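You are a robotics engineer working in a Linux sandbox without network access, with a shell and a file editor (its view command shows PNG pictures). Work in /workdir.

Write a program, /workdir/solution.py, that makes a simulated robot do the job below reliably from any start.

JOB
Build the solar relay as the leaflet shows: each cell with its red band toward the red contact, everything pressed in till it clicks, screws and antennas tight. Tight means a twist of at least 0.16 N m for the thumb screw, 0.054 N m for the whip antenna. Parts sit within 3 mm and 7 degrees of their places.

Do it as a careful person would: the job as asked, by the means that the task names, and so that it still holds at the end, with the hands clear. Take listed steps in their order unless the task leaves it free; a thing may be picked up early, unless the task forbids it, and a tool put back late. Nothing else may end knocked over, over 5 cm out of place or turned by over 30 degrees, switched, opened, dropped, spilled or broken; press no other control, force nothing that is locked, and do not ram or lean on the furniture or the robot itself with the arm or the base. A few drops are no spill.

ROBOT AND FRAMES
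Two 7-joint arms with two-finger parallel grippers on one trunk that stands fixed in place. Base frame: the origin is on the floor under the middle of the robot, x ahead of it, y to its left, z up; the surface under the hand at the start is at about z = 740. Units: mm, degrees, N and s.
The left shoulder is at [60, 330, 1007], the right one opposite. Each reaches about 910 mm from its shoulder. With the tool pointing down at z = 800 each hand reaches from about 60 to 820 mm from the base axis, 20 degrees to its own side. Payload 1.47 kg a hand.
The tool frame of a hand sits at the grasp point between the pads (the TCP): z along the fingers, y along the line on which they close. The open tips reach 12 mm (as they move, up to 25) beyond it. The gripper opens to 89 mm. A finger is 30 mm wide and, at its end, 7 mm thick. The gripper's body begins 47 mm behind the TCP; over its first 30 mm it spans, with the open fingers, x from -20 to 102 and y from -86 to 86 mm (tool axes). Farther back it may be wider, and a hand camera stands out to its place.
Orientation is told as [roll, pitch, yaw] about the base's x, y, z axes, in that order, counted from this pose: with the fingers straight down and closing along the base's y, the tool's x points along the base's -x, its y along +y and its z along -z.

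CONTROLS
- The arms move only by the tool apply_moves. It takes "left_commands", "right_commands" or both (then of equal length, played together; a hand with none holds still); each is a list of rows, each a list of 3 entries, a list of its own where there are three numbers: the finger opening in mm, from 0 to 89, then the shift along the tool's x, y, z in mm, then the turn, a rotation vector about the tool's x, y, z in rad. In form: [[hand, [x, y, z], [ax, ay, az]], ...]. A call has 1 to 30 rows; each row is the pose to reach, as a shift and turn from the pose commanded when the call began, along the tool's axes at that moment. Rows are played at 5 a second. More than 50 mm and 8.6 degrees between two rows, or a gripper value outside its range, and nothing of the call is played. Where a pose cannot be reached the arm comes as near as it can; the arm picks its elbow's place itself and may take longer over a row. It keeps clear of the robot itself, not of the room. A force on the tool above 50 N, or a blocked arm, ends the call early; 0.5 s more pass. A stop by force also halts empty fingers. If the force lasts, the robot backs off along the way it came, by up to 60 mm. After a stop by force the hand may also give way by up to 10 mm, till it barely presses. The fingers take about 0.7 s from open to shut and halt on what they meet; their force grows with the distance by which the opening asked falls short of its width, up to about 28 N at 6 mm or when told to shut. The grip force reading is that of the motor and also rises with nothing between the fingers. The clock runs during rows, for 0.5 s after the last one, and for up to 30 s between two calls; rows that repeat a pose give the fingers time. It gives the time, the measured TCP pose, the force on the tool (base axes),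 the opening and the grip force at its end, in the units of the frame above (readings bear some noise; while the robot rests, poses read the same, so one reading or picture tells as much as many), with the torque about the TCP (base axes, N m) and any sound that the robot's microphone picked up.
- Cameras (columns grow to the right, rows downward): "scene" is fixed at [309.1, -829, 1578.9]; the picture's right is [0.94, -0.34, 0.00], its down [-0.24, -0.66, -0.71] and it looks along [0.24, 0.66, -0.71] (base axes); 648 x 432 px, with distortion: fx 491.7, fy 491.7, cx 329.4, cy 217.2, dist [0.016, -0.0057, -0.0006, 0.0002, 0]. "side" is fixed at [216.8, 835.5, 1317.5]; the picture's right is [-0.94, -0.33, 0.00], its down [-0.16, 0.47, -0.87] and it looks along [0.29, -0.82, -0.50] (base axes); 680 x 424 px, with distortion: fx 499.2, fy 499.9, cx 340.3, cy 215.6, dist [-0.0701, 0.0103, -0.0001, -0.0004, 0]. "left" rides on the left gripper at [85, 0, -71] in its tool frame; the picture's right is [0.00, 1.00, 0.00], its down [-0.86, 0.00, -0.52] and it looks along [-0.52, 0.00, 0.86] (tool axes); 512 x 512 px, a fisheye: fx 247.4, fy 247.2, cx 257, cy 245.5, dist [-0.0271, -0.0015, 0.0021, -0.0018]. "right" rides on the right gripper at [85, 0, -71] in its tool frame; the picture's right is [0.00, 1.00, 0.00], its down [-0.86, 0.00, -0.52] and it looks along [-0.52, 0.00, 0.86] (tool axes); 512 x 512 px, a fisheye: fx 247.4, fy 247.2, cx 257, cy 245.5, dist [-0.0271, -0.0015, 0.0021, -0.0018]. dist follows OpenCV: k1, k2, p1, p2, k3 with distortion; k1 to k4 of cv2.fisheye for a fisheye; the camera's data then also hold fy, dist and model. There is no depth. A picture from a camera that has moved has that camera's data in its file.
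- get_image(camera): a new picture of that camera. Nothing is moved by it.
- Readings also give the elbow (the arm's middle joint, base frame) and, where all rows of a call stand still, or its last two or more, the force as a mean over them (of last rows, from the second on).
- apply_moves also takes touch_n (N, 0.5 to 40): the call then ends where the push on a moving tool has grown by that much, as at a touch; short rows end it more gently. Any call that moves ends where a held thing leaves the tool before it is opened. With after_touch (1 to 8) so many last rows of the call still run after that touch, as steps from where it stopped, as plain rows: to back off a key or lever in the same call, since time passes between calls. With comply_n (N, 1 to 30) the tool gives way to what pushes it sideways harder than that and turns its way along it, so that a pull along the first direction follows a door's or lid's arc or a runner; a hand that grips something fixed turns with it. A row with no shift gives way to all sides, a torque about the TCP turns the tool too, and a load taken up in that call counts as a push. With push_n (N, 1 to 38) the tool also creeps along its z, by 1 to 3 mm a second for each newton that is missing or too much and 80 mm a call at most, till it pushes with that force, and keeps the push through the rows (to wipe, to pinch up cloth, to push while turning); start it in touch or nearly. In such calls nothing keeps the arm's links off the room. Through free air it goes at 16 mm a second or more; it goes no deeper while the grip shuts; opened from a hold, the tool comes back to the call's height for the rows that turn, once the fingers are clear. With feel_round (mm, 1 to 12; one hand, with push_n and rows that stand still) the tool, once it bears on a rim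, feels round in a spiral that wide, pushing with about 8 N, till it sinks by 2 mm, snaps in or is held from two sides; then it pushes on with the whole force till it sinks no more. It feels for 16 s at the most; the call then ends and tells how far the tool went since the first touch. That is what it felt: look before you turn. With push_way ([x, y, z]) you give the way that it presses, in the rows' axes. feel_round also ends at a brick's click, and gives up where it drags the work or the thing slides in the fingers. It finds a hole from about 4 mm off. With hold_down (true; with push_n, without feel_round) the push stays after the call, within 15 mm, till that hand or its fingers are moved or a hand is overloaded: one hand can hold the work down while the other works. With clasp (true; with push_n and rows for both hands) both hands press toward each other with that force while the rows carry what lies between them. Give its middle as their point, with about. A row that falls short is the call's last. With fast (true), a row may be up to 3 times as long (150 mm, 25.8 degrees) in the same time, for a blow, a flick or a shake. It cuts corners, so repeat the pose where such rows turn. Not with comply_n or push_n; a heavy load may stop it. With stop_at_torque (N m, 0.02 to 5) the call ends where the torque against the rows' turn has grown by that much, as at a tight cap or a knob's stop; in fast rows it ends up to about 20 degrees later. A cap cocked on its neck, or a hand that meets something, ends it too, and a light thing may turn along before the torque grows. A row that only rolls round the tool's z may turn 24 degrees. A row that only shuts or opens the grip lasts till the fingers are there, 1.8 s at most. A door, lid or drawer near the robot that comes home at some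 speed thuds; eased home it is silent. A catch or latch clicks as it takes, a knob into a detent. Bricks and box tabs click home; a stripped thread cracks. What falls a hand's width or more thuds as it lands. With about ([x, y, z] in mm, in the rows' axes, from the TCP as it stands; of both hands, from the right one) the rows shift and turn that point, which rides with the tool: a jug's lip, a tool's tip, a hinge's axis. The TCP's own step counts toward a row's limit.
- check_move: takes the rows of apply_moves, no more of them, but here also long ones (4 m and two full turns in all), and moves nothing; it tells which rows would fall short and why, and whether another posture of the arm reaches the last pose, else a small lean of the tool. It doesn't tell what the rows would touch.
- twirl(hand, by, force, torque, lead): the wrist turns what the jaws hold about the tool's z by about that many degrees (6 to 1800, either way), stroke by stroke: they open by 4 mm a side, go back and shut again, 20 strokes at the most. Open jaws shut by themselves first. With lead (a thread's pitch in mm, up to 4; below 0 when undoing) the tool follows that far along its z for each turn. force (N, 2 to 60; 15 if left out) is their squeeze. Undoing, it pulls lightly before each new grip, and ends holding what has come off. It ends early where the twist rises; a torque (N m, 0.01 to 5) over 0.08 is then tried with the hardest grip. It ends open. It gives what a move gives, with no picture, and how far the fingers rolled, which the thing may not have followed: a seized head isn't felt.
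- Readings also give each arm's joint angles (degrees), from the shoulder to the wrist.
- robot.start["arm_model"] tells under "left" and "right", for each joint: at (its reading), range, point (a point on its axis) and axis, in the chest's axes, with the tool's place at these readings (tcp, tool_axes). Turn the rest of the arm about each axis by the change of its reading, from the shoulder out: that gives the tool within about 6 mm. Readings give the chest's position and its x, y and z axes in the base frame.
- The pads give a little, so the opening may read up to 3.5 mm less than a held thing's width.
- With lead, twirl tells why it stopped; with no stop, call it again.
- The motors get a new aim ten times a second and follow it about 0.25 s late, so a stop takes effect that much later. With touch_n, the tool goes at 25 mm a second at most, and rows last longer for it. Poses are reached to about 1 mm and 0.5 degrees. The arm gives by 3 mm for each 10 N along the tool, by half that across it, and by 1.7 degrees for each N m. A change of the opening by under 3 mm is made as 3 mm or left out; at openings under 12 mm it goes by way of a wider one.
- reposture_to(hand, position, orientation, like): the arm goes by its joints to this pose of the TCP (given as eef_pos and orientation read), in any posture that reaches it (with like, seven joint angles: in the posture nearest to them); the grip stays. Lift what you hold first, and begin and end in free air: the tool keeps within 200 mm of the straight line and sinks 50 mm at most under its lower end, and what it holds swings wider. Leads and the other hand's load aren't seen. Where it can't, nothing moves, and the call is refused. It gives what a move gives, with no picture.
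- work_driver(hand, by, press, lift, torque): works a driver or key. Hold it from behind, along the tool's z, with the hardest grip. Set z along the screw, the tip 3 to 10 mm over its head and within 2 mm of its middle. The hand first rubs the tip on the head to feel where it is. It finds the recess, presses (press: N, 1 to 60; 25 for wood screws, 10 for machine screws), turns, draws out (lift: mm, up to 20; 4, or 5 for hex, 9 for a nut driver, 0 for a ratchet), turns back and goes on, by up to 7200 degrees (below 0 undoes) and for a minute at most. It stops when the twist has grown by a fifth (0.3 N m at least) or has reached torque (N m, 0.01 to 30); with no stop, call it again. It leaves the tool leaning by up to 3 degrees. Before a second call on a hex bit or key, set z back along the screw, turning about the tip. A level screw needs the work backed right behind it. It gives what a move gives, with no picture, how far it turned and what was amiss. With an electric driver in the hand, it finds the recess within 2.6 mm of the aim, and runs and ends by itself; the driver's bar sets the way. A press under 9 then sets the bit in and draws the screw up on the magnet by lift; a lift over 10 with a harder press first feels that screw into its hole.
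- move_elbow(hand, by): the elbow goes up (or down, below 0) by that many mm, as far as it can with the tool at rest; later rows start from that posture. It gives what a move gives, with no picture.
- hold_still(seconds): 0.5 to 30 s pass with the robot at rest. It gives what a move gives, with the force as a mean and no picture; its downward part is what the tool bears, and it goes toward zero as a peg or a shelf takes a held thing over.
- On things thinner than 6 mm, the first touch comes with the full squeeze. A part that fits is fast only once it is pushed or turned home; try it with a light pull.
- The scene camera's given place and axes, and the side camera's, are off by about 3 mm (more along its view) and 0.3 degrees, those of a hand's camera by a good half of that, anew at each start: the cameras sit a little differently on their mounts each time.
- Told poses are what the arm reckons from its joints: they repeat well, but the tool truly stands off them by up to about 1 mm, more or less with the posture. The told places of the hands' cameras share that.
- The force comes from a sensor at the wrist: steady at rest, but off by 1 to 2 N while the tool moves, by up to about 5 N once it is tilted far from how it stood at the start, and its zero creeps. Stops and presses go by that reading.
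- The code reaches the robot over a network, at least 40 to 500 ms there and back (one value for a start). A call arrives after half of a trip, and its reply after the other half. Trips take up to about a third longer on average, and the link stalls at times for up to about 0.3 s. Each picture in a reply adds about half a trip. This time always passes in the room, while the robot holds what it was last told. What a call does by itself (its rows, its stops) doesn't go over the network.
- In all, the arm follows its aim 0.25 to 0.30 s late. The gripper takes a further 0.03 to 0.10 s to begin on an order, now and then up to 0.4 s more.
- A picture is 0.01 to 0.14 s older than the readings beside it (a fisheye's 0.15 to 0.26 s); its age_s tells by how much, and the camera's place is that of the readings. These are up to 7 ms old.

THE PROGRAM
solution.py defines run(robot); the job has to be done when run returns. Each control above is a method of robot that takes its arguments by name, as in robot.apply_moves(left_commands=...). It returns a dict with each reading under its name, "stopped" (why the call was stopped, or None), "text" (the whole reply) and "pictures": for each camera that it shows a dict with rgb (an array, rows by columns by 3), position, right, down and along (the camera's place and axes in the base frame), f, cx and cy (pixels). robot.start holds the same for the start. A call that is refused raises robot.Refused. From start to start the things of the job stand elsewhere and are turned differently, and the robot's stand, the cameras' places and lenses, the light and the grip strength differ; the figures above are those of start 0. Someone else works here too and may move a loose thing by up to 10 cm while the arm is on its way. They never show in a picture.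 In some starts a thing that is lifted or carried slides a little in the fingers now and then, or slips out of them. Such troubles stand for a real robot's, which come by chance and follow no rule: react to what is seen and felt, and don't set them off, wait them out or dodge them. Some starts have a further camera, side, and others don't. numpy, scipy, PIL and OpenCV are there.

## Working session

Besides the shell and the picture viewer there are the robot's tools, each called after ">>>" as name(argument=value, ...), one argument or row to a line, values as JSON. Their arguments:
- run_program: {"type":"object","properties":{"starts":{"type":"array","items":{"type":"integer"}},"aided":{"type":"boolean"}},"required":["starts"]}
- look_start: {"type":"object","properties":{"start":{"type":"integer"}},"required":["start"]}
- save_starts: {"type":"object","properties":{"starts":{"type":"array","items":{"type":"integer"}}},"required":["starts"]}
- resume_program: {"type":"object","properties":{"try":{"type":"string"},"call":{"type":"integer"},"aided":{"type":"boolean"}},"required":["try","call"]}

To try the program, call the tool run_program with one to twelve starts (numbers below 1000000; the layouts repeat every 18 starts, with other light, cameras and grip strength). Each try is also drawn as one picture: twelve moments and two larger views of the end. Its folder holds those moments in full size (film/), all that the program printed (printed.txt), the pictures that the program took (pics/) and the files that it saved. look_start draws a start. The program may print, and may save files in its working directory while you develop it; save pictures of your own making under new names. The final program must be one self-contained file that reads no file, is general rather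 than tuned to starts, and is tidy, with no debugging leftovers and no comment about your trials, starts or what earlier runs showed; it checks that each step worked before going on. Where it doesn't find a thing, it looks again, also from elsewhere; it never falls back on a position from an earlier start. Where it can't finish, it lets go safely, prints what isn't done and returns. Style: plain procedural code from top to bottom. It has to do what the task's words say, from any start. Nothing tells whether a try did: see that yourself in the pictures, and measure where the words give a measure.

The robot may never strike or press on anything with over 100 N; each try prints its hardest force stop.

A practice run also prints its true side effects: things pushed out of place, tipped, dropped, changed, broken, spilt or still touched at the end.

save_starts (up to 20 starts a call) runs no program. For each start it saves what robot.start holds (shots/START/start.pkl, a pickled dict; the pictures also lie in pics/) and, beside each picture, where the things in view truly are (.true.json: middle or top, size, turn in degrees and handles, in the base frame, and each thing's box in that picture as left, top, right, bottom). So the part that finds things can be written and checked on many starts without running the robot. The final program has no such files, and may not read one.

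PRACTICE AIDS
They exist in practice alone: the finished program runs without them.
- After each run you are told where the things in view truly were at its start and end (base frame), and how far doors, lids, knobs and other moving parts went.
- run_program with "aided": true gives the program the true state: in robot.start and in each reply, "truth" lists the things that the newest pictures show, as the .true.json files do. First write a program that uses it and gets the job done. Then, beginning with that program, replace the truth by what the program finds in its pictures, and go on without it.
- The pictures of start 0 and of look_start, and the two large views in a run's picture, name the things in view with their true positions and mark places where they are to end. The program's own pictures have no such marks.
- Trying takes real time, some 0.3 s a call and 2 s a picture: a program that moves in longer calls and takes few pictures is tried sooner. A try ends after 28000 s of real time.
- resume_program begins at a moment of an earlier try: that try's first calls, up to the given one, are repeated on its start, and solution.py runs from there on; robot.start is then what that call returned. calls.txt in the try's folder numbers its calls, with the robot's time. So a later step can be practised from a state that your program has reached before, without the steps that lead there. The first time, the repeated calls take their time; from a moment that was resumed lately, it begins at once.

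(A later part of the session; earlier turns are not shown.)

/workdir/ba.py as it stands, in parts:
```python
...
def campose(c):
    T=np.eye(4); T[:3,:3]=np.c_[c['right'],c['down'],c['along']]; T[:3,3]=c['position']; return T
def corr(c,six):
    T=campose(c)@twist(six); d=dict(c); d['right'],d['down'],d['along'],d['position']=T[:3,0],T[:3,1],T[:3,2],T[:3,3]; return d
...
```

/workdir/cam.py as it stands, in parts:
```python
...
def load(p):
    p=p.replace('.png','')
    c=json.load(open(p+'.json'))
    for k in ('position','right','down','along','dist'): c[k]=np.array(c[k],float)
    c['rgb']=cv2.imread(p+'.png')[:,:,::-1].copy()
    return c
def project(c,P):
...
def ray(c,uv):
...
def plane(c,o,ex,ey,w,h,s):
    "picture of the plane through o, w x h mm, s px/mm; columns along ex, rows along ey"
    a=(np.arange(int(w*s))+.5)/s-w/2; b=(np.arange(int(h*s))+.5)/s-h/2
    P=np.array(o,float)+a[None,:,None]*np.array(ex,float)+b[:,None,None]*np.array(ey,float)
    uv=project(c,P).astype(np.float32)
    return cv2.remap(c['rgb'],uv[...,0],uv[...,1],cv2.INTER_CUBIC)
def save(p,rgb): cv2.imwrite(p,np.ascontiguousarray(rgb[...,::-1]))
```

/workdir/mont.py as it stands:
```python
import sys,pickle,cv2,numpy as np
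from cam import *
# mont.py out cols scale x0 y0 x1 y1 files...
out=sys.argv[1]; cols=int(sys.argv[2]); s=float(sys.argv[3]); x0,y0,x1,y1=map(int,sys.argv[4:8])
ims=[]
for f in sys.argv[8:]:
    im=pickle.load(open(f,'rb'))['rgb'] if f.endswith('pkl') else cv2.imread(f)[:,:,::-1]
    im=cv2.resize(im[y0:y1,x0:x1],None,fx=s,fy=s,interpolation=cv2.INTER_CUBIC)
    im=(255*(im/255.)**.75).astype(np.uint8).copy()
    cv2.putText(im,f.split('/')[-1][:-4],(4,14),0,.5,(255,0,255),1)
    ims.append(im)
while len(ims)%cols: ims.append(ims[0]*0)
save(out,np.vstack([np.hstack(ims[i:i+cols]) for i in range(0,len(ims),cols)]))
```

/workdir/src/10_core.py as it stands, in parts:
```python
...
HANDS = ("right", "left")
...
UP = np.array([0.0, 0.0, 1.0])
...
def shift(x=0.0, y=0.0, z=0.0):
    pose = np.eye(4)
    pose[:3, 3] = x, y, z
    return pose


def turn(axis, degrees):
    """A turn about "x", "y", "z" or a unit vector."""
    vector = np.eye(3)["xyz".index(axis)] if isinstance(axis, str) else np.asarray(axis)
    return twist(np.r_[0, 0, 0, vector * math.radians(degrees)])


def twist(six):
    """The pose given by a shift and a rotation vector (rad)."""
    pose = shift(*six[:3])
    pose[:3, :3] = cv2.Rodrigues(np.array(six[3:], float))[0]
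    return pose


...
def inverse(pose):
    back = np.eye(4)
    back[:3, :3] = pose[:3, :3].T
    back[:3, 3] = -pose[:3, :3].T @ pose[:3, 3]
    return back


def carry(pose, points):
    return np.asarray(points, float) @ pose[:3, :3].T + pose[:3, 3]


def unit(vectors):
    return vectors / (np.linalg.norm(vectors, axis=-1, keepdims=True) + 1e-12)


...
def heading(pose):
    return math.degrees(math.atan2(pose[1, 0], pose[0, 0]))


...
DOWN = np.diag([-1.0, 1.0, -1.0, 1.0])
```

```bash
cd /workdir; python3 -c "
from ba import *
import os
fs=sorted(glob.glob('runs/006_start0/*.pkl'),key=os.path.getmtime)
for f in fs[::2]:
    c=pickle.load(open(f,'rb')); T=inverse(c['tool'])@campose(c)
    e=c['position']-carry(c['tool'],[85,0,-71])
    print(f[16:-4].ljust(7),c['tool'][:3,3].round(),round(heading(c['tool']@DOWN)),T[:3,3].round(1),e.round(1),T[:3,2].round(3),T[:3,0].round(3))
"
```

```text
case0   [643. -56. 817.] 0 [ 85.7  -1.1 -71.7] [-0.7 -1.1  0.7] [-0.517  0.     0.856] [-0.001  1.    -0.001]
case2   [ 612. -110.  817.] -60 [ 84.5  -1.3 -71.8] [-0.9 -1.1  0.8] [-0.517 -0.     0.856] [-0.001  1.    -0.   ]
case4   [ 548. -110.  817.] -120 [ 83.2  -0.1 -71.5] [-1.  -1.5  0.5] [-0.515 -0.     0.857] [-0.001  1.    -0.   ]
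case6   [516. -56. 816.] 180 [ 84.3   1.3 -72. ] [-0.7 -1.3  1. ] [-0.517 -0.003  0.856] [-0.001  1.     0.002]
case8   [548.  -0. 818.] 120 [ 85.9   1.2 -71.5] [-0.6 -1.4  0.5] [-0.518 -0.002  0.855] [-0.001  1.     0.001]
case10  [612.  -0. 817.] 60 [ 86.4  -0.2 -71.7] [-0.6 -1.3  0.8] [-0.518 -0.001  0.855] [-0.001  1.    -0.   ]
case12  [597. -55. 813.] 0 [ 85.3  -1.2 -72. ] [-0.7 -1.2  0.8] [-0.518 -0.     0.855] [-0.002  1.    -0.001]
case14  [580. -72. 813.] -90 [ 83.3  -0.8 -70.7] [-0.8 -1.6  0.5] [-0.516 -0.001  0.857] [-0.001  1.     0.   ]
case16  [580. -38. 814.] 90 [ 85.6   1.1 -72. ] [-1.1 -1.   0.7] [-0.518 -0.     0.855] [-0.001  1.    -0.   ]
lid0    [ 483. -440.  846.] -48 [ 84.7  -1.6 -71.7] [-1.  -1.3  0.7] [-0.517  0.     0.856] [-0.     1.    -0.001]
lid2    [ 396. -436.  847.] -138 [ 83.5   0.7 -71.6] [-0.7 -1.5  0.6] [-0.516 -0.001  0.857] [-0.002  1.     0.   ]
lid4    [ 401. -349.  847.] 132 [ 85.6   1.5 -71.6] [-0.7 -1.4  0.6] [-0.518 -0.001  0.856] [-0.001  1.     0.001]
lid6    [ 488. -354.  847.] 42 [ 86.5  -0.5 -71.4] [-0.7 -1.4  0.3] [-0.517  0.     0.856] [-0.  1. -0.]
radio0  [ 526. -241.  787.] -10 [ 86.2  -1.4 -71.6] [-1.4 -1.2  0.6] [-0.518  0.     0.855] [-0.  1. -0.]
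radio2  [ 459. -196.  810.] 71 [ 86.4   0.1 -72.2] [-0.7 -1.7  0.5] [-0.518 -0.001  0.855] [-0.001  1.     0.001]
pos1    [ 477. -133.  809.] -70 [ 83.5  -1.6 -71.1] [-1.1 -1.8  0.7] [-0.515  0.001  0.857] [-0.     1.    -0.001]
cell0   [419.  96. 785.] -10 [ 85.7  -1.3 -71.9] [-1.  -1.2  1. ] [-0.518  0.002  0.855] [-0.     1.    -0.002]
cell2   [351. 140. 808.] 70 [ 86.3   0.2 -72.1] [-0.8 -1.5  0.5] [-0.518 -0.     0.856] [-0.001  1.    -0.   ]
caps1   [380.  29. 813.] -70 [ 83.8  -1.  -71.5] [-0.6 -1.2  1. ] [-0.516 -0.001  0.857] [-0.002  1.     0.   ]
screw1  [ 710. -221.  808.] -70 [ 83.7  -1.3 -71.1] [-0.9 -1.5  0.6] [-0.516  0.     0.857] [-0.001  1.    -0.001]
fuse1   [ 697. -128.  801.] -70 [ 83.3  -0.8 -71.8] [-0.4 -1.4  1.5] [-0.516  0.001  0.857] [-0.001  1.    -0.002]
sens0   [635.  41. 793.] -10 [ 85.6  -1.6 -71.5] [-0.8 -1.4  0.5] [-0.517  0.     0.856] [-0.001  1.    -0.001]
sens2   [568.  85. 815.] 70 [ 86.2   0.4 -71.8] [-0.8 -1.2  0.2] [-0.518  0.     0.855] [-0.001  1.    -0.001]
rack1   [ 705. -426.  866.] 50 [ 86.   -0.1 -72.2] [-0.8 -1.2  0.5] [-0.517 -0.001  0.856] [-0.002  1.     0.   ]
fing89  [ 350. -250.  850.] -30 [ 85.2  -1.1 -71.6] [-0.7 -0.9  0.6] [-0.515 -0.     0.857] [-0.001  1.    -0.   ]
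fing30  [ 350. -250.  850.] -30 [ 85.2  -1.1 -71.6] [-0.7 -0.9  0.6] [-0.515 -0.     0.857] [-0.001  1.    -0.   ]
fing0   [ 350. -250.  850.] -30 [ 85.2  -1.1 -71.6] [-0.7 -0.9  0.6] [-0.515 -0.     0.857] [-0.001  1.    -0.   ]
```

```bash
cd /workdir; cat > ba2.py <<'E'
from ba import *
fs=[f for f in sorted(glob.glob('runs/006_start0/*.pkl')) if 'fing' not in f and 'lid' not in f]
cs=[pickle.load(open(f,'rb')) for f in fs]
off=np.mean([c['position']-carry(c['tool'],[85,0,-71]) for c in cs],0); print('off',off)
for c in cs: c['position']=c['position']-off
# matches on rectified pictures, refined by local correlation
def rect(c,o,z): return cv2.cvtColor(plane(c,[o[0],o[1],z],[1,0,0],[0,1,0],260,260,2.5),cv2.COLOR_RGB2GRAY)
M=[]
ks=[i for i,f in enumerate(fs) if 'case' in f]
C=shift(579,-105,740)@turn('z',-91)
for i,j in itertools.combinations(ks,2):
    o=np.array([579,-105]); z=747
    a,b=rect(cs[i],o,z),rect(cs[j],o,z)
    pts=cv2.goodFeaturesToTrack(a,300,.03,6)
    p2,st,er=cv2.calcOpticalFlowPyrLK(a,b,pts,None,winSize=(17,17),maxLevel=1)
    good=[]
    for p,q in zip(pts[:,0],p2[:,0]):
        if np.hypot(*(p-q))<10:
            u,v=cv2.getRectSubPix(a,(17,17),tuple(map(float,p))),cv2.getRectSubPix(b,(17,17),tuple(map(float,q)))
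            if cv2.matchTemplate(u,v,cv2.TM_CCOEFF_NORMED)[0,0]>.92: good.append((p,q))
    if len(good)>3:
        g=np.array(good); W=lambda p:np.c_[o+(p+.5)/2.5-130,np.full(len(p),z)]
        M.append((i,j,project(cs[i],W(g[:,0])),project(cs[j],W(g[:,1]))))
def res(six):
    C=[corr(c,np.r_[six[:3],six[3:]/100]) for c in cs]; out=[]
    for i,j,a,b in M:
        ra,rb=ray(C[i],a),ray(C[j],b); B=C[j]['position']-C[i]['position']
        out.append(unit(np.cross(ra,rb))@B)
    return np.concatenate(out)
s=least_squares(lambda x:np.r_[res(x),x*.1],np.zeros(6),loss='cauchy',f_scale=.2)
r=res(s.x); print(len(r),s.x.round(2),np.median(abs(res(np.zeros(6)))),np.median(abs(r)))
six=np.r_[s.x[:3],s.x[3:]/100]; np.save('six0r.npy',six)
print(np.mean([inverse(c['tool'])@campose(c)@twist(six) for c in cs],0).round(4))
print(np.mean([inverse(c['tool'])@campose(c) for c in cs],0).round(4))
E
python3 ba2.py
```

```text
off [-0.79685861 -1.29481458  0.66484538]
6648 [-0.11  0.67 -1.22 -0.16  0.27 -0.18] 0.30181001189225065 0.17481105587973877
[[ 1.90000e-03 -8.55200e-01 -5.18300e-01  8.50448e+01]
 [ 1.00000e+00  9.00000e-04  2.30000e-03 -9.11000e-02]
 [-1.50000e-03 -5.18300e-01  8.55200e-01 -7.23692e+01]
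 [ 0.00000e+00  0.00000e+00  0.00000e+00  1.00000e+00]]
[[-1.00000e-03 -8.56000e-01 -5.17000e-01  8.49871e+01]
 [ 1.00000e+00 -9.00000e-04 -4.00000e-04  1.90000e-02]
 [-1.00000e-04 -5.17000e-01  8.56000e-01 -7.09754e+01]
 [ 0.00000e+00  0.00000e+00  0.00000e+00  1.00000e+00]]
```

```bash
cd /workdir; cat > t.py <<'E'
from ba import *
for h in HANDS:
  ref=None
  for s in range(18):
    st=pickle.load(open(f'shots/{s}/start.pkl','rb')); c=st['pictures'][h]
    g=cv2.cvtColor(c['rgb'],cv2.COLOR_RGB2GRAY).astype(np.float32); g=np.log(g+8)
    if ref is None: ref=g
    out=[]
    for x0,y0,x1,y1 in ((95,345,175,395),(340,345,420,395),(170,385,340,415)):
        W=np.float32([[1,0,x0],[0,1,y0]])
        try: cc,W=cv2.findTransformECC(ref[y0:y1,x0:x1],g,W,cv2.MOTION_TRANSLATION); out+=[W[0,2]-x0,W[1,2]-y0]
        except: out+=[9,9]
    T=shift(*st[h+'_eef_pos']); T[:3,:3]=Rotation.from_euler('xyz',st[h+'_orientation'],degrees=True).as_matrix(); T=T@DOWN
    print(h,s,np.round(out,1),(inverse(T)@campose(c))[:3,3].round(1),c['f'],c['cx'],c['cy'],np.median(c['rgb'][440:480,200:300].reshape(-1,3),0),np.median(c['rgb'][40:80,200:300].reshape(-1,3),0))
E
python3 t.py;  d=runs/006_start0; python3 mont.py v/a.png 3 1.6 60 150 450 430 $d/fing{89,60,30,15,0}.pkl
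```

```text
right 0 [ 0.1  0.  -0.1 -0.   0.   0. ] [ 85.9  -1.3 -71.6] 247.4 257.0 245.5 [170. 165. 159.] [193. 164. 123.]
right 1 [0.8 7.9 1.4 7.3 9.  9. ] [ 86.1   0.1 -71. ] 247.4 257.0 245.5 [189. 184. 179.] [193. 165. 124.]
right 2 [-1.6  6.1  2.9  5.5  5.4  0.3] [ 86.6  -0.8 -71.5] 247.4 257.0 245.5 [137. 132. 125.] [171. 142. 102.]
right 3 [ 2.6 -0.7 -6.9  0.3 -5.2 -1.5] [ 85.8   0.8 -71.2] 247.4 257.0 245.5 [190. 188. 184.] [225. 194. 148.]
right 4 [-0.6  3.   0.6  2.8  2.1  4.2] [ 85.3  -1.2 -71.2] 247.4 257.0 245.5 [148. 145. 139.] [177. 151. 112.]
right 5 [-6.9  4.1  0.8  6.1  9.   9. ] [ 84.   -1.2 -71.3] 247.4 257.0 245.5 [152. 147. 147.] [176. 148. 115.]
right 6 [-0.7  1.7 -2.2  2.5 -4.   1.7] [ 84.1  -0.7 -71.4] 247.4 257.0 245.5 [183. 171. 166.] [229. 188. 142.]
right 7 [-4.2  2.5 -0.6  3.6  9.   9. ] [ 83.7   0.6 -71.3] 247.4 257.0 245.5 [165. 154. 148.] [172. 139. 102.]
right 8 [ 1.1  0.6 -0.8 -0.1  0.6  0.1] [ 84.3  -1.1 -71.3] 247.4 257.0 245.5 [179. 176. 176.] [219.  188.  146.5]
right 9 [-0.7  4.   2.7  3.7  9.   9. ] [ 86.2   0.8 -71.6] 247.4 257.0 245.5 [176. 172. 172.] [201. 173. 135.]
right 10 [-8.3  8.6  1.2 10.2  9.   9. ] [ 83.9   0.9 -71.1] 247.4 257.0 245.5 [143. 135. 125.] [185. 153. 107.]
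right 11 [ -1.4   2.9  -2.2   3.5  -4.7 -21.9] [ 84.7  -0.5 -70.8] 247.4 257.0 245.5 [154. 154. 151.] [183. 161. 121.]
right 12 [-7.   7.3  3.6  8.1 -2.1 -3.1] [ 85.5   1.5 -71.7] 247.4 257.0 245.5 [164. 167. 162.] [207. 185. 142.]
right 13 [ 5.   3.1  0.2  2.1 -6.3  1.6] [ 86.3   0.  -71.3] 247.4 257.0 245.5 [174. 175. 175.] [230. 202. 157.]
right 14 [ 1.8  0.7 -4.   0.9 -0.8 -0.5] [ 84.    1.3 -71.6] 247.4 257.0 245.5 [178. 178. 174.] [207. 181. 136.]
right 15 [-5.1  5.3 -0.7  6.6  9.   9. ] [ 83.5  -0.1 -71.5] 247.4 257.0 245.5 [163. 159. 148.] [194. 165. 119.]
right 16 [-2.8  6.3 -2.1  8.4 -8.   7.5] [ 85.7  -1.5 -71.2] 247.4 257.0 245.5 [160. 158. 154.] [199. 172. 131.]
right 17 [-1.4  3.5 -1.2  3.7 -2.   4.4] [ 86.5   0.6 -71.2] 247.4 257.0 245.5 [153. 146. 135.] [158. 132.  91.]
left 0 [ 0.  -0.  -0.  -0.1 -0.  -0.1] [ 85.2  -0.4 -70.7] 247.4 257.0 245.5 [151. 149. 146.] [194. 166. 126.]
left 1 [-1.5 -2.7 -2.  -1.8 -9.4 -4.7] [ 85.6  -0.  -70.5] 247.4 257.0 245.5 [158. 161. 160.] [182. 162. 123.]
left 2 [  0.1  -9.3  -4.2  -8.  -17.6  15.7] [ 85.7  -0.4 -70.2] 247.4 257.0 245.5 [126. 132. 132.] [151. 137. 104.]
left 3 [ -0.1  -8.5  -2.8  -8.1  -6.7 -13. ] [ 85.7   0.2 -70.7] 247.4 257.0 245.5 [145. 144. 141.] [163. 141. 106.]
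left 4 [ -3.4  -9.2  -1.2  -7.2   8.4 -10.2] [ 85.2  -0.5 -70.2] 247.4 257.0 245.5 [151. 149. 143.] [164. 142. 104.]
left 5 [-0.6 -4.3  5.9 -6.1  6.3 -4.6] [ 84.8  -0.8 -70.3] 247.4 257.0 245.5 [130. 126. 126.] [157. 133. 102.]
left 6 [ 1.  -6.4 -2.4 -5.1  8.7 -9. ] [ 84.5  -0.1 -70.6] 247.4 257.0 245.5 [167. 164. 166.] [185. 159. 125.]
left 7 [ 1.  -0.6  6.3 -2.3  1.9 -2.4] [ 84.4   0.3 -70.7] 247.4 257.0 245.5 [158. 160. 161.] [178. 156. 120.]
left 8 [  0.   -2.5   1.7  -3.7 -15.   -5.2] [ 84.3  -0.5 -70.6] 247.4 257.0 245.5 [152. 151. 153.] [219. 190. 151.]
left 9 [ -4.8  -6.5   4.   -7.2 -17.1 -10.3] [ 85.9   0.6 -70.3] 247.4 257.0 245.5 [165. 171. 177.] [184. 164. 132.]
left 10 [ 3.9 -3.5  2.5 -5.  -9.3 -7.8] [ 84.6   0.6 -70.5] 247.4 257.0 245.5 [149. 146. 137.] [169. 144. 103.]
left 11 [ 2.8  1.3  3.8 -0.5 -8.3 -0.3] [ 85.2  -0.3 -70.7] 247.4 257.0 245.5 [149. 153. 149.] [175. 156. 117.]
left 12 [ 4.1 -2.8  1.1 -4.2  0.1 -5.4] [ 85.4   0.8 -70.3] 247.4 257.0 245.5 [188. 190. 188.] [197. 173. 133.]
left 13 [-0.8 -1.8  1.1 -0.8 -8.4 -3.1] [ 85.5   0.3 -70.4] 247.4 257.0 245.5 [168. 173. 171.] [187. 167. 127.]
left 14 [-1.9 -6.8 -1.3 -5.3 -3.6 -8.9] [ 84.6   0.6 -70.2] 247.4 257.0 245.5 [150. 140. 132.] [198. 162. 118.]
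left 15 [  2.1  -3.7   2.7  -4.3 -13.   -6.4] [ 84.5  -0.2 -70.6] 247.4 257.0 245.5 [166. 161. 152.] [197. 169. 123.]
left 16 [ 1.9 -4.5 -3.1 -5.6 -4.8 -8.9] [ 85.2  -0.8 -70. ] 247.4 257.0 245.5 [192. 183. 180.] [202. 166. 125.]
left 17 [ -0.7  -0.9   9.    1.4   0.3 -10. ] [ 85.8   0.2 -70.1] 247.4 257.0 245.5 [158. 154. 145.] [177. 150. 108.]
```

View /workdir/v/a.png

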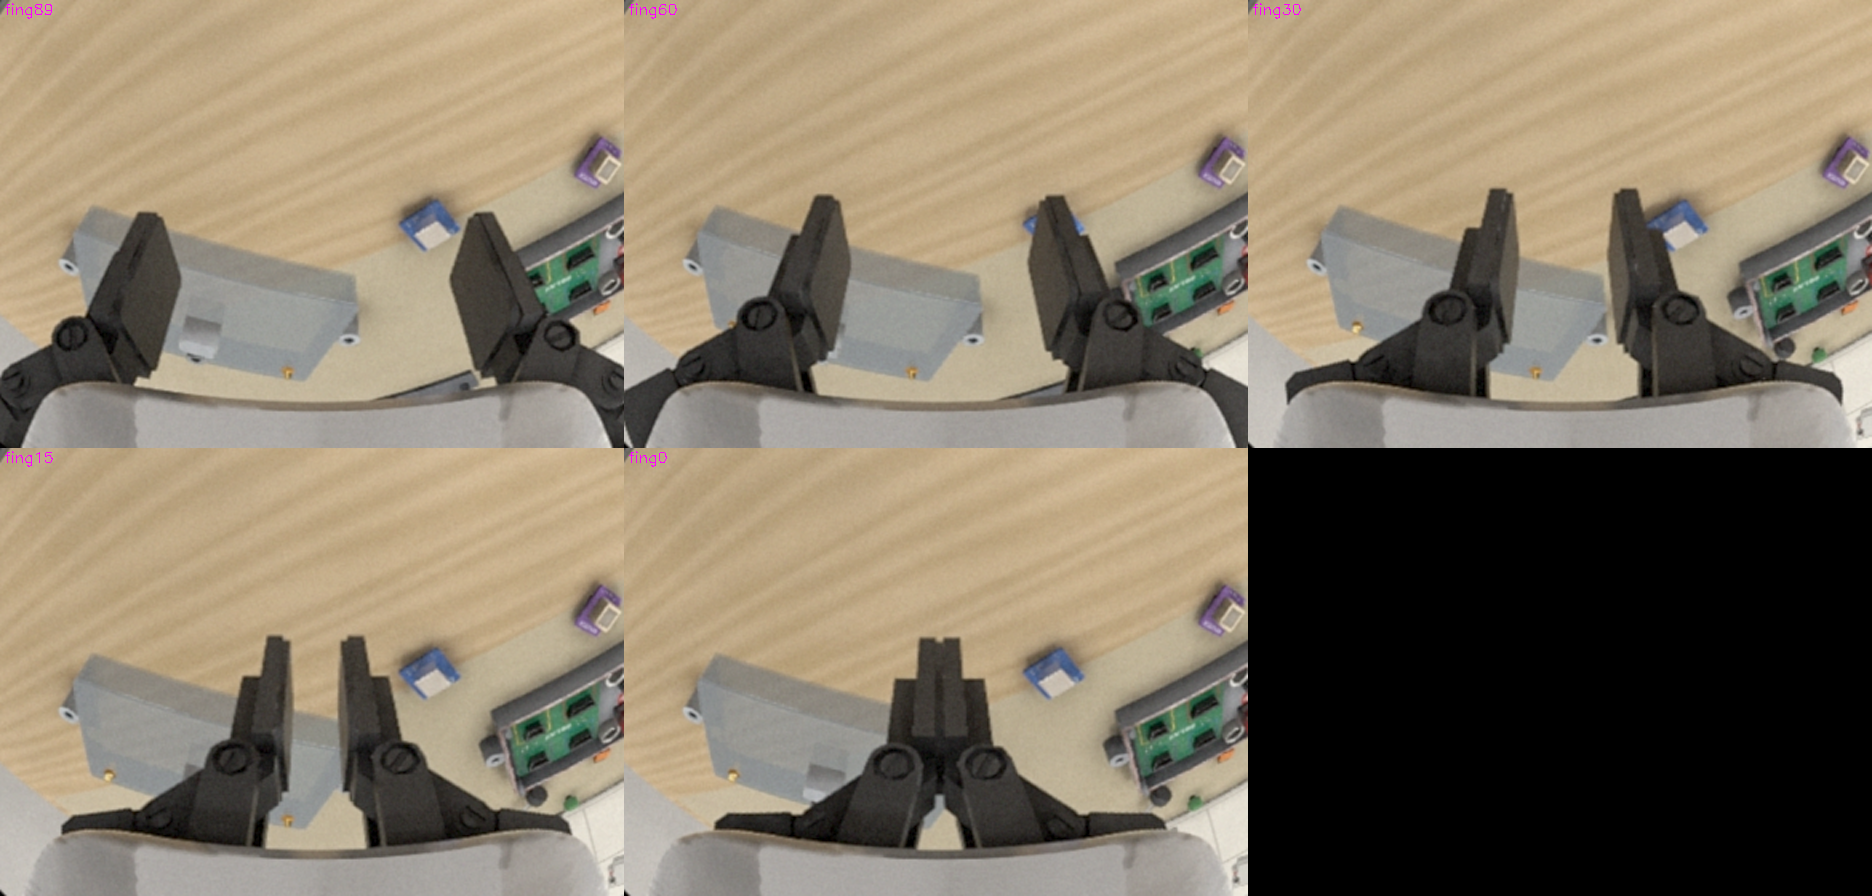

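```bash
cd /workdir; cat > meas.py <<'E'
from ba import *
MOUNT=np.array([[0.0019,-.8552,-.5183,85.04],[1,.0009,.0023,-.09],[-.0015,-.5183,.8552,-72.4],[0,0,0,1]])
def L(n,run='006_start0'):
    c=pickle.load(open(f'runs/{run}/{n}.pkl','rb'))
    if c['position'] is not None and 'tool' in c:
        c['position']=c['position']-np.array([-.797,-1.295,.665]); c=corr(c,np.load('six0r.npy'))
    return c
def rect(c,F,z,w,h,s,cx=0,cy=0): return plane(c,carry(F,[cx,cy,z]),F[:3,0],-F[:3,1],w,h,s)
def grid(im,w,h,s,cx=0,cy=0,step=10,gam=.6):
    im=(255*(im/255.)**gam).astype(np.uint8).copy()
    xs=np.arange(math.ceil((cx-w/2)/step)*step,cx+w/2,step); ys=np.arange(math.ceil((cy-h/2)/step)*step,cy+h/2,step)
    for x in xs:
        u=int((x-cx+w/2)*s); cv2.putText(im,str(int(x)),(u-10,12),0,.4,(0,0,255),1)
        for y in ys: cv2.drawMarker(im,(u,int((cy+h/2-y)*s)),(0,255,255),0,5)
    for y in ys: cv2.putText(im,str(int(y)),(0,int((cy+h/2-y)*s)+4),0,.4,(0,0,255),1)
    return im
def sharp(cs,F,x,y,zs,w=14,h=None):
    out=[]
    for z in zs:
        st=np.array([rect(c,F,z,w,h or w,2,x,y).astype(float) for c in cs]); st=st-st.mean((1,2),keepdims=True)
        st=st.reshape(len(cs),-1); st/=np.linalg.norm(st,axis=1,keepdims=True)+1e-6
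        cc=np.sort((st@st.T)[np.triu_indices(len(cs),1)]); out.append(cc[len(cc)*2//3:].mean())
    return round(zs[int(np.argmax(out))],2),round(max(out),2)
CASE=shift(579,-105,740)@turn('z',-91)
def cases(): return [L(f'case{k}') for k in range(18) if k not in ()  and glob.glob(f'runs/006_start0/case{k}.pkl')]
E
cat > t.py <<'E'
from meas import *
cs=cases(); print(len(cs))
zs=np.arange(-5,42,.25)
for n,x,y,w in (('text',46,0,16),('plus',-33,13,14),('plus',-68,13,14),('ring',-8,-44,26),('ring',-8,44,26),('ear',103,-20,14),('ear',-103,-20,14),('wall',40,-59,8),('wall',40,59,8),('mat edge',0,-122,20)):
    print(n,sharp(cs,CASE,x,y,zs,w))
ims=[np.median([rect(c,CASE,z,236,132,7) for c in cs],0) for z in (4,22)]
save('v/a.png',np.vstack([grid(i,236,132,7) for i in ims]))
E
python3 t.py
```

```text
18
text (np.float64(8.5), np.float64(0.94))
plus (np.float64(4.0), np.float64(0.99))
plus (np.float64(4.0), np.float64(0.98))
ring (np.float64(15.5), np.float64(0.89))
ring (np.float64(15.25), np.float64(0.9))
ear (np.float64(19.5), np.float64(0.95))
ear (np.float64(19.75), np.float64(0.96))
wall (np.float64(15.25), np.float64(0.96))
wall (np.float64(18.5), np.float64(0.87))
mat edge (np.float64(19.25), np.float64(0.71))
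```

View /workdir/v/a.png

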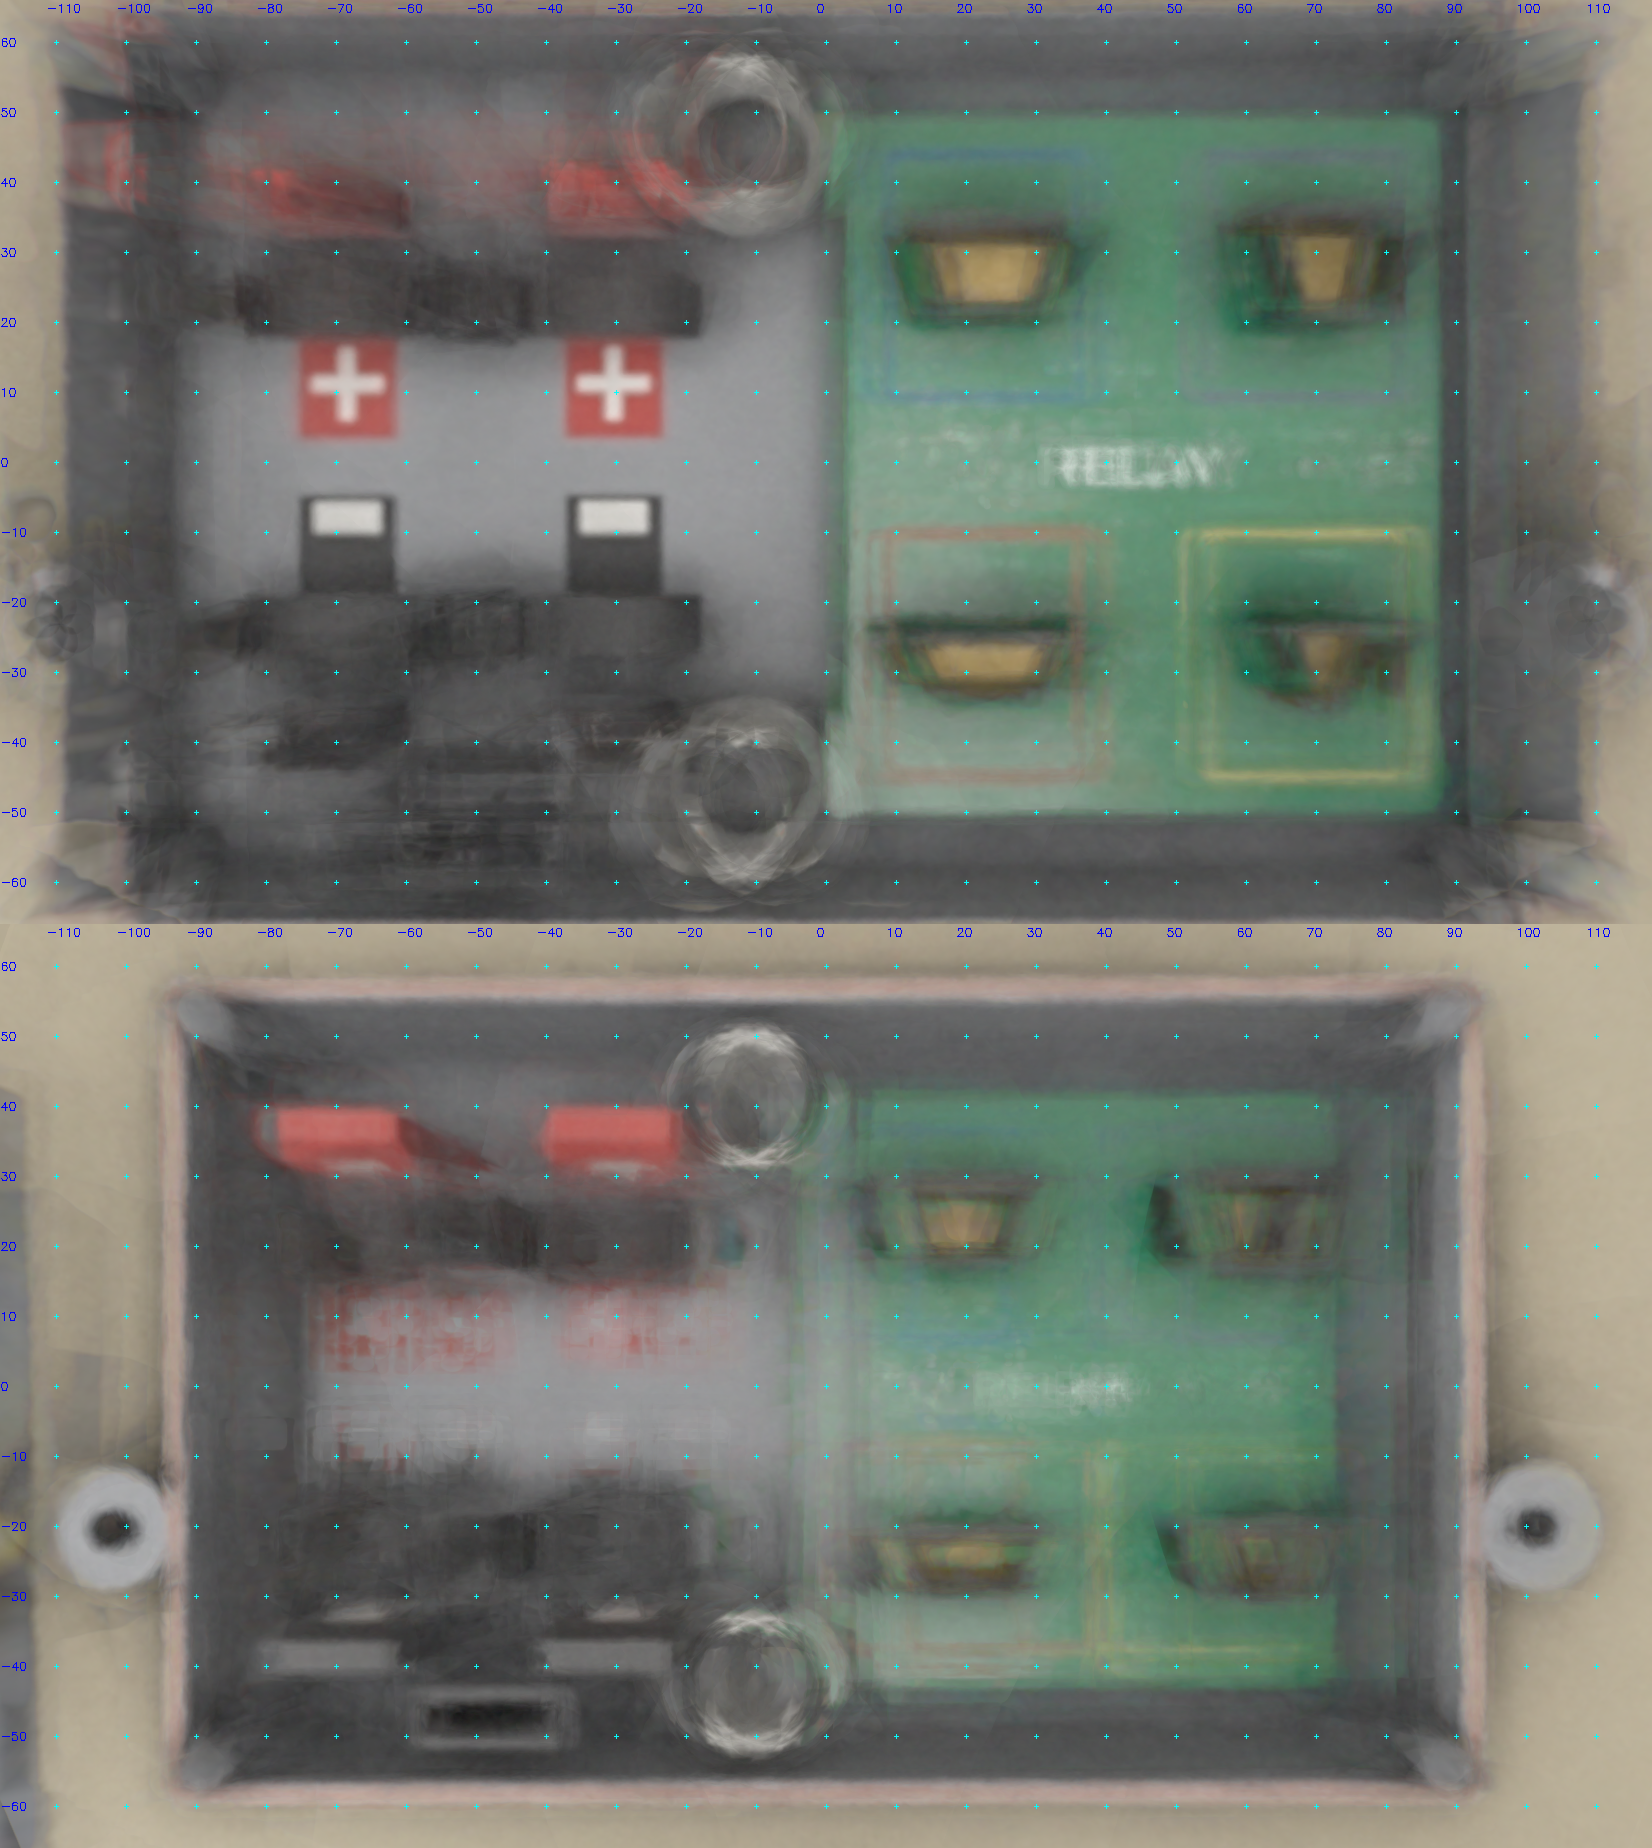

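```bash
cd /workdir; cat >> meas.py <<'E'
def look(c,P,w,h,s,gam=.5):
    "virtual pinhole view toward P, upright"
    d=unit(np.array(P)-c['position']); r=unit(np.cross(d,UP)) if abs(d[2])<.97 else -c['right']; dn=np.cross(d,r)
    im=plane(c,P,r,dn,w,h,s); return (255*(im/255.)**gam).astype(np.uint8)
def sheet(ims,cols):
    ims=list(ims)
    while len(ims)%cols: ims.append(ims[0]*0)
    return np.vstack([np.hstack(ims[i:i+cols]) for i in range(0,len(ims),cols)])
E
cat > t.py <<'E'
from meas import *
cs=cases(); P=carry(CASE,[-50,0,15])
ims=[]
for k in (0,4,8,12,14,16):
    im=look(cs[k],P,120,110,5.5,.45).copy(); cv2.putText(im,str(k)+str(carry(inverse(CASE),cs[k]['position']).round()),(5,15),0,.5,(255,0,255)); ims.append(im)
save('v/a.png',sheet(ims,3))
E
python3 t.py
```

```text
(no output)
```

View /workdir/v/a.png

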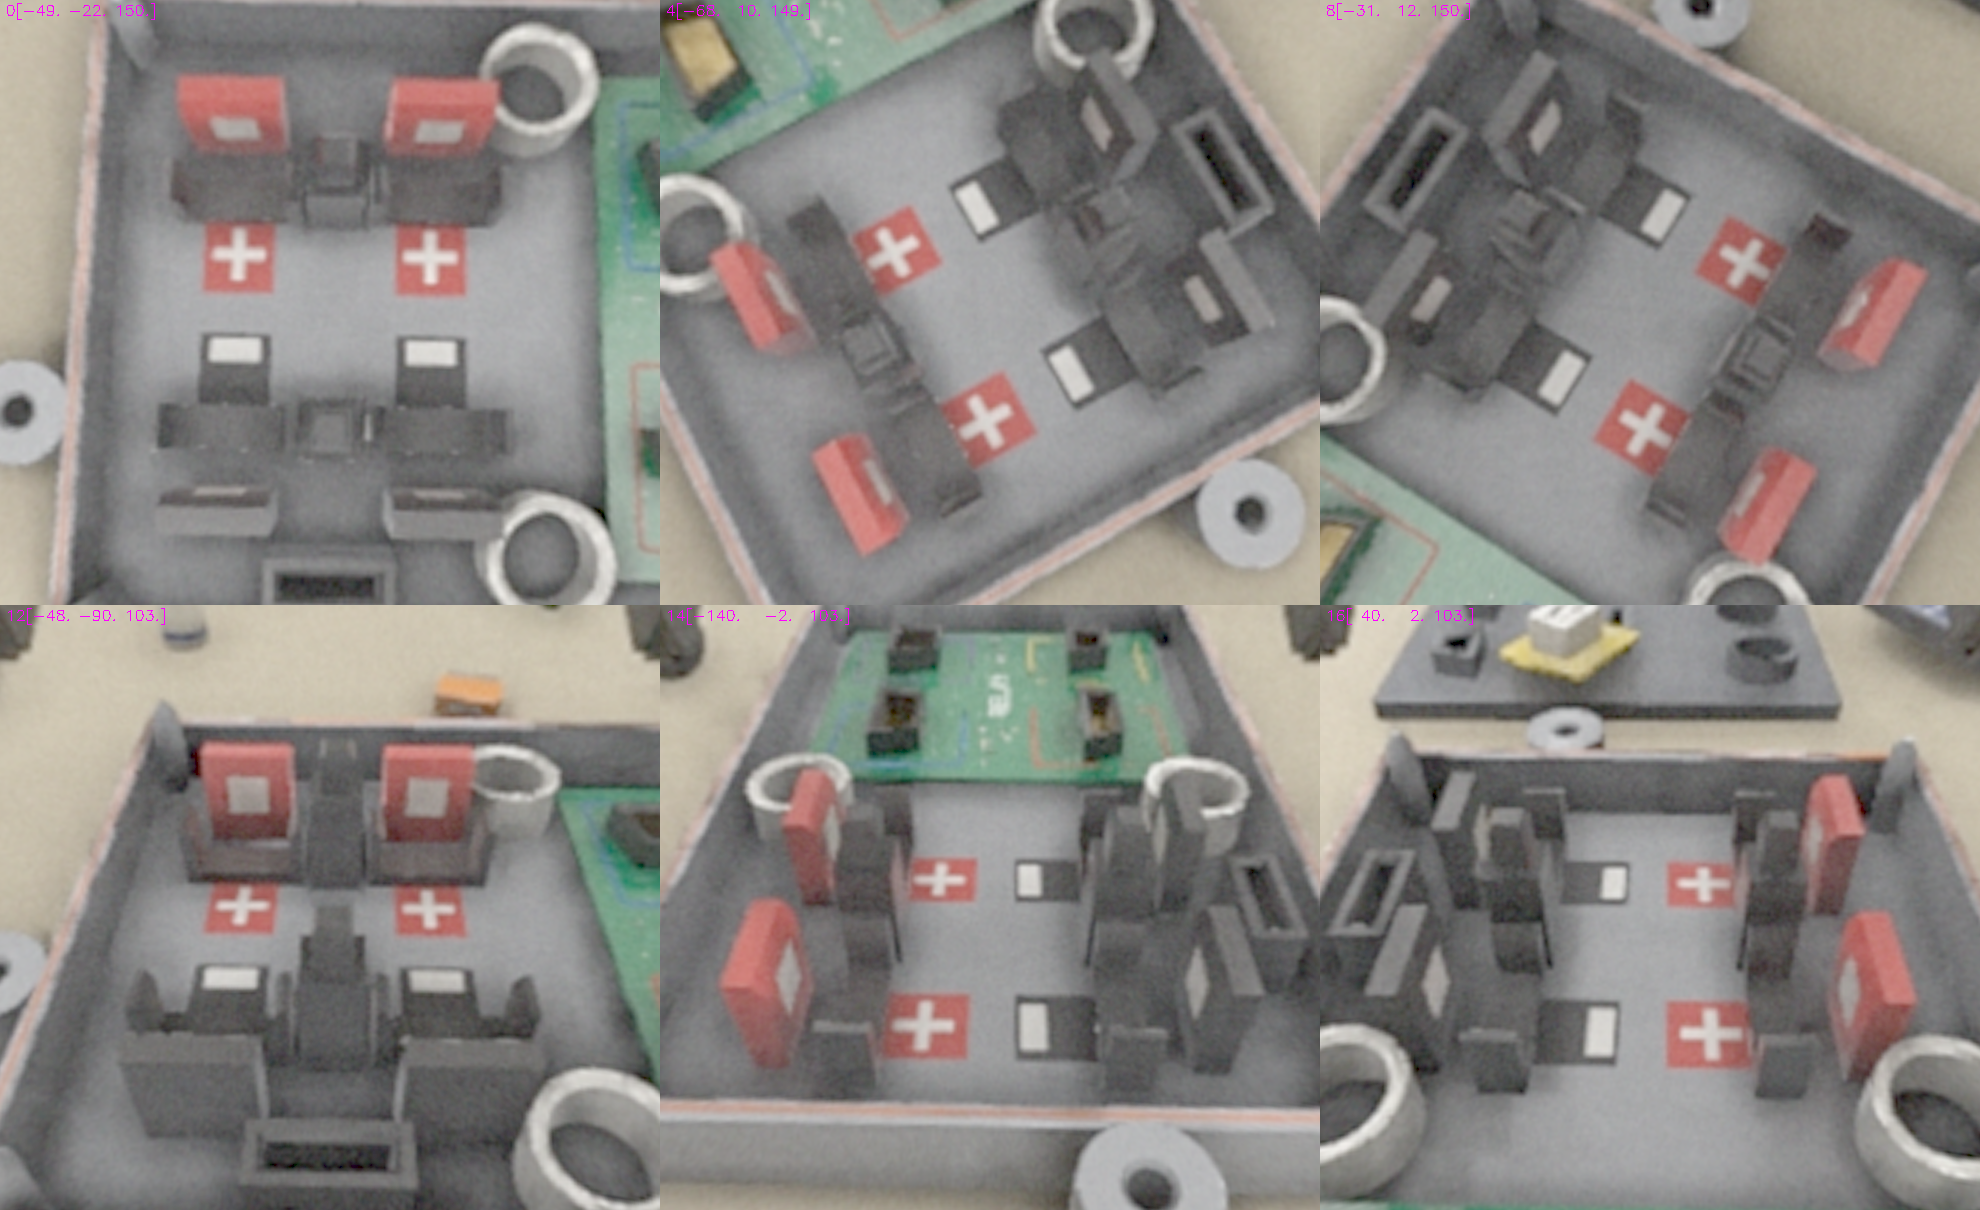

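```bash
cd /workdir; cat > t.py <<'E'
from meas import *
ims=[]
for n,p,w in (('radio',[448,-226,750],56),('pos',[466,-105,750],56),('sens',[556,55,756],56),('cell',[341,111,749],80),('caps',[370,59,755],56),('screw',[699,-191,750],70),('fuse',[686,-97,743],40),('rack',[710,-420,790],130)):
    for k in range(3):
        try: ims.append(cv2.resize(look(L(f'{n}{k}'),p,w,w,330/w,.7),(330,330)))
        except FileNotFoundError: ims.append(ims[0]*0)
save('v/a.png',sheet(ims,6))
E
python3 t.py
```

```text
(no output)
```

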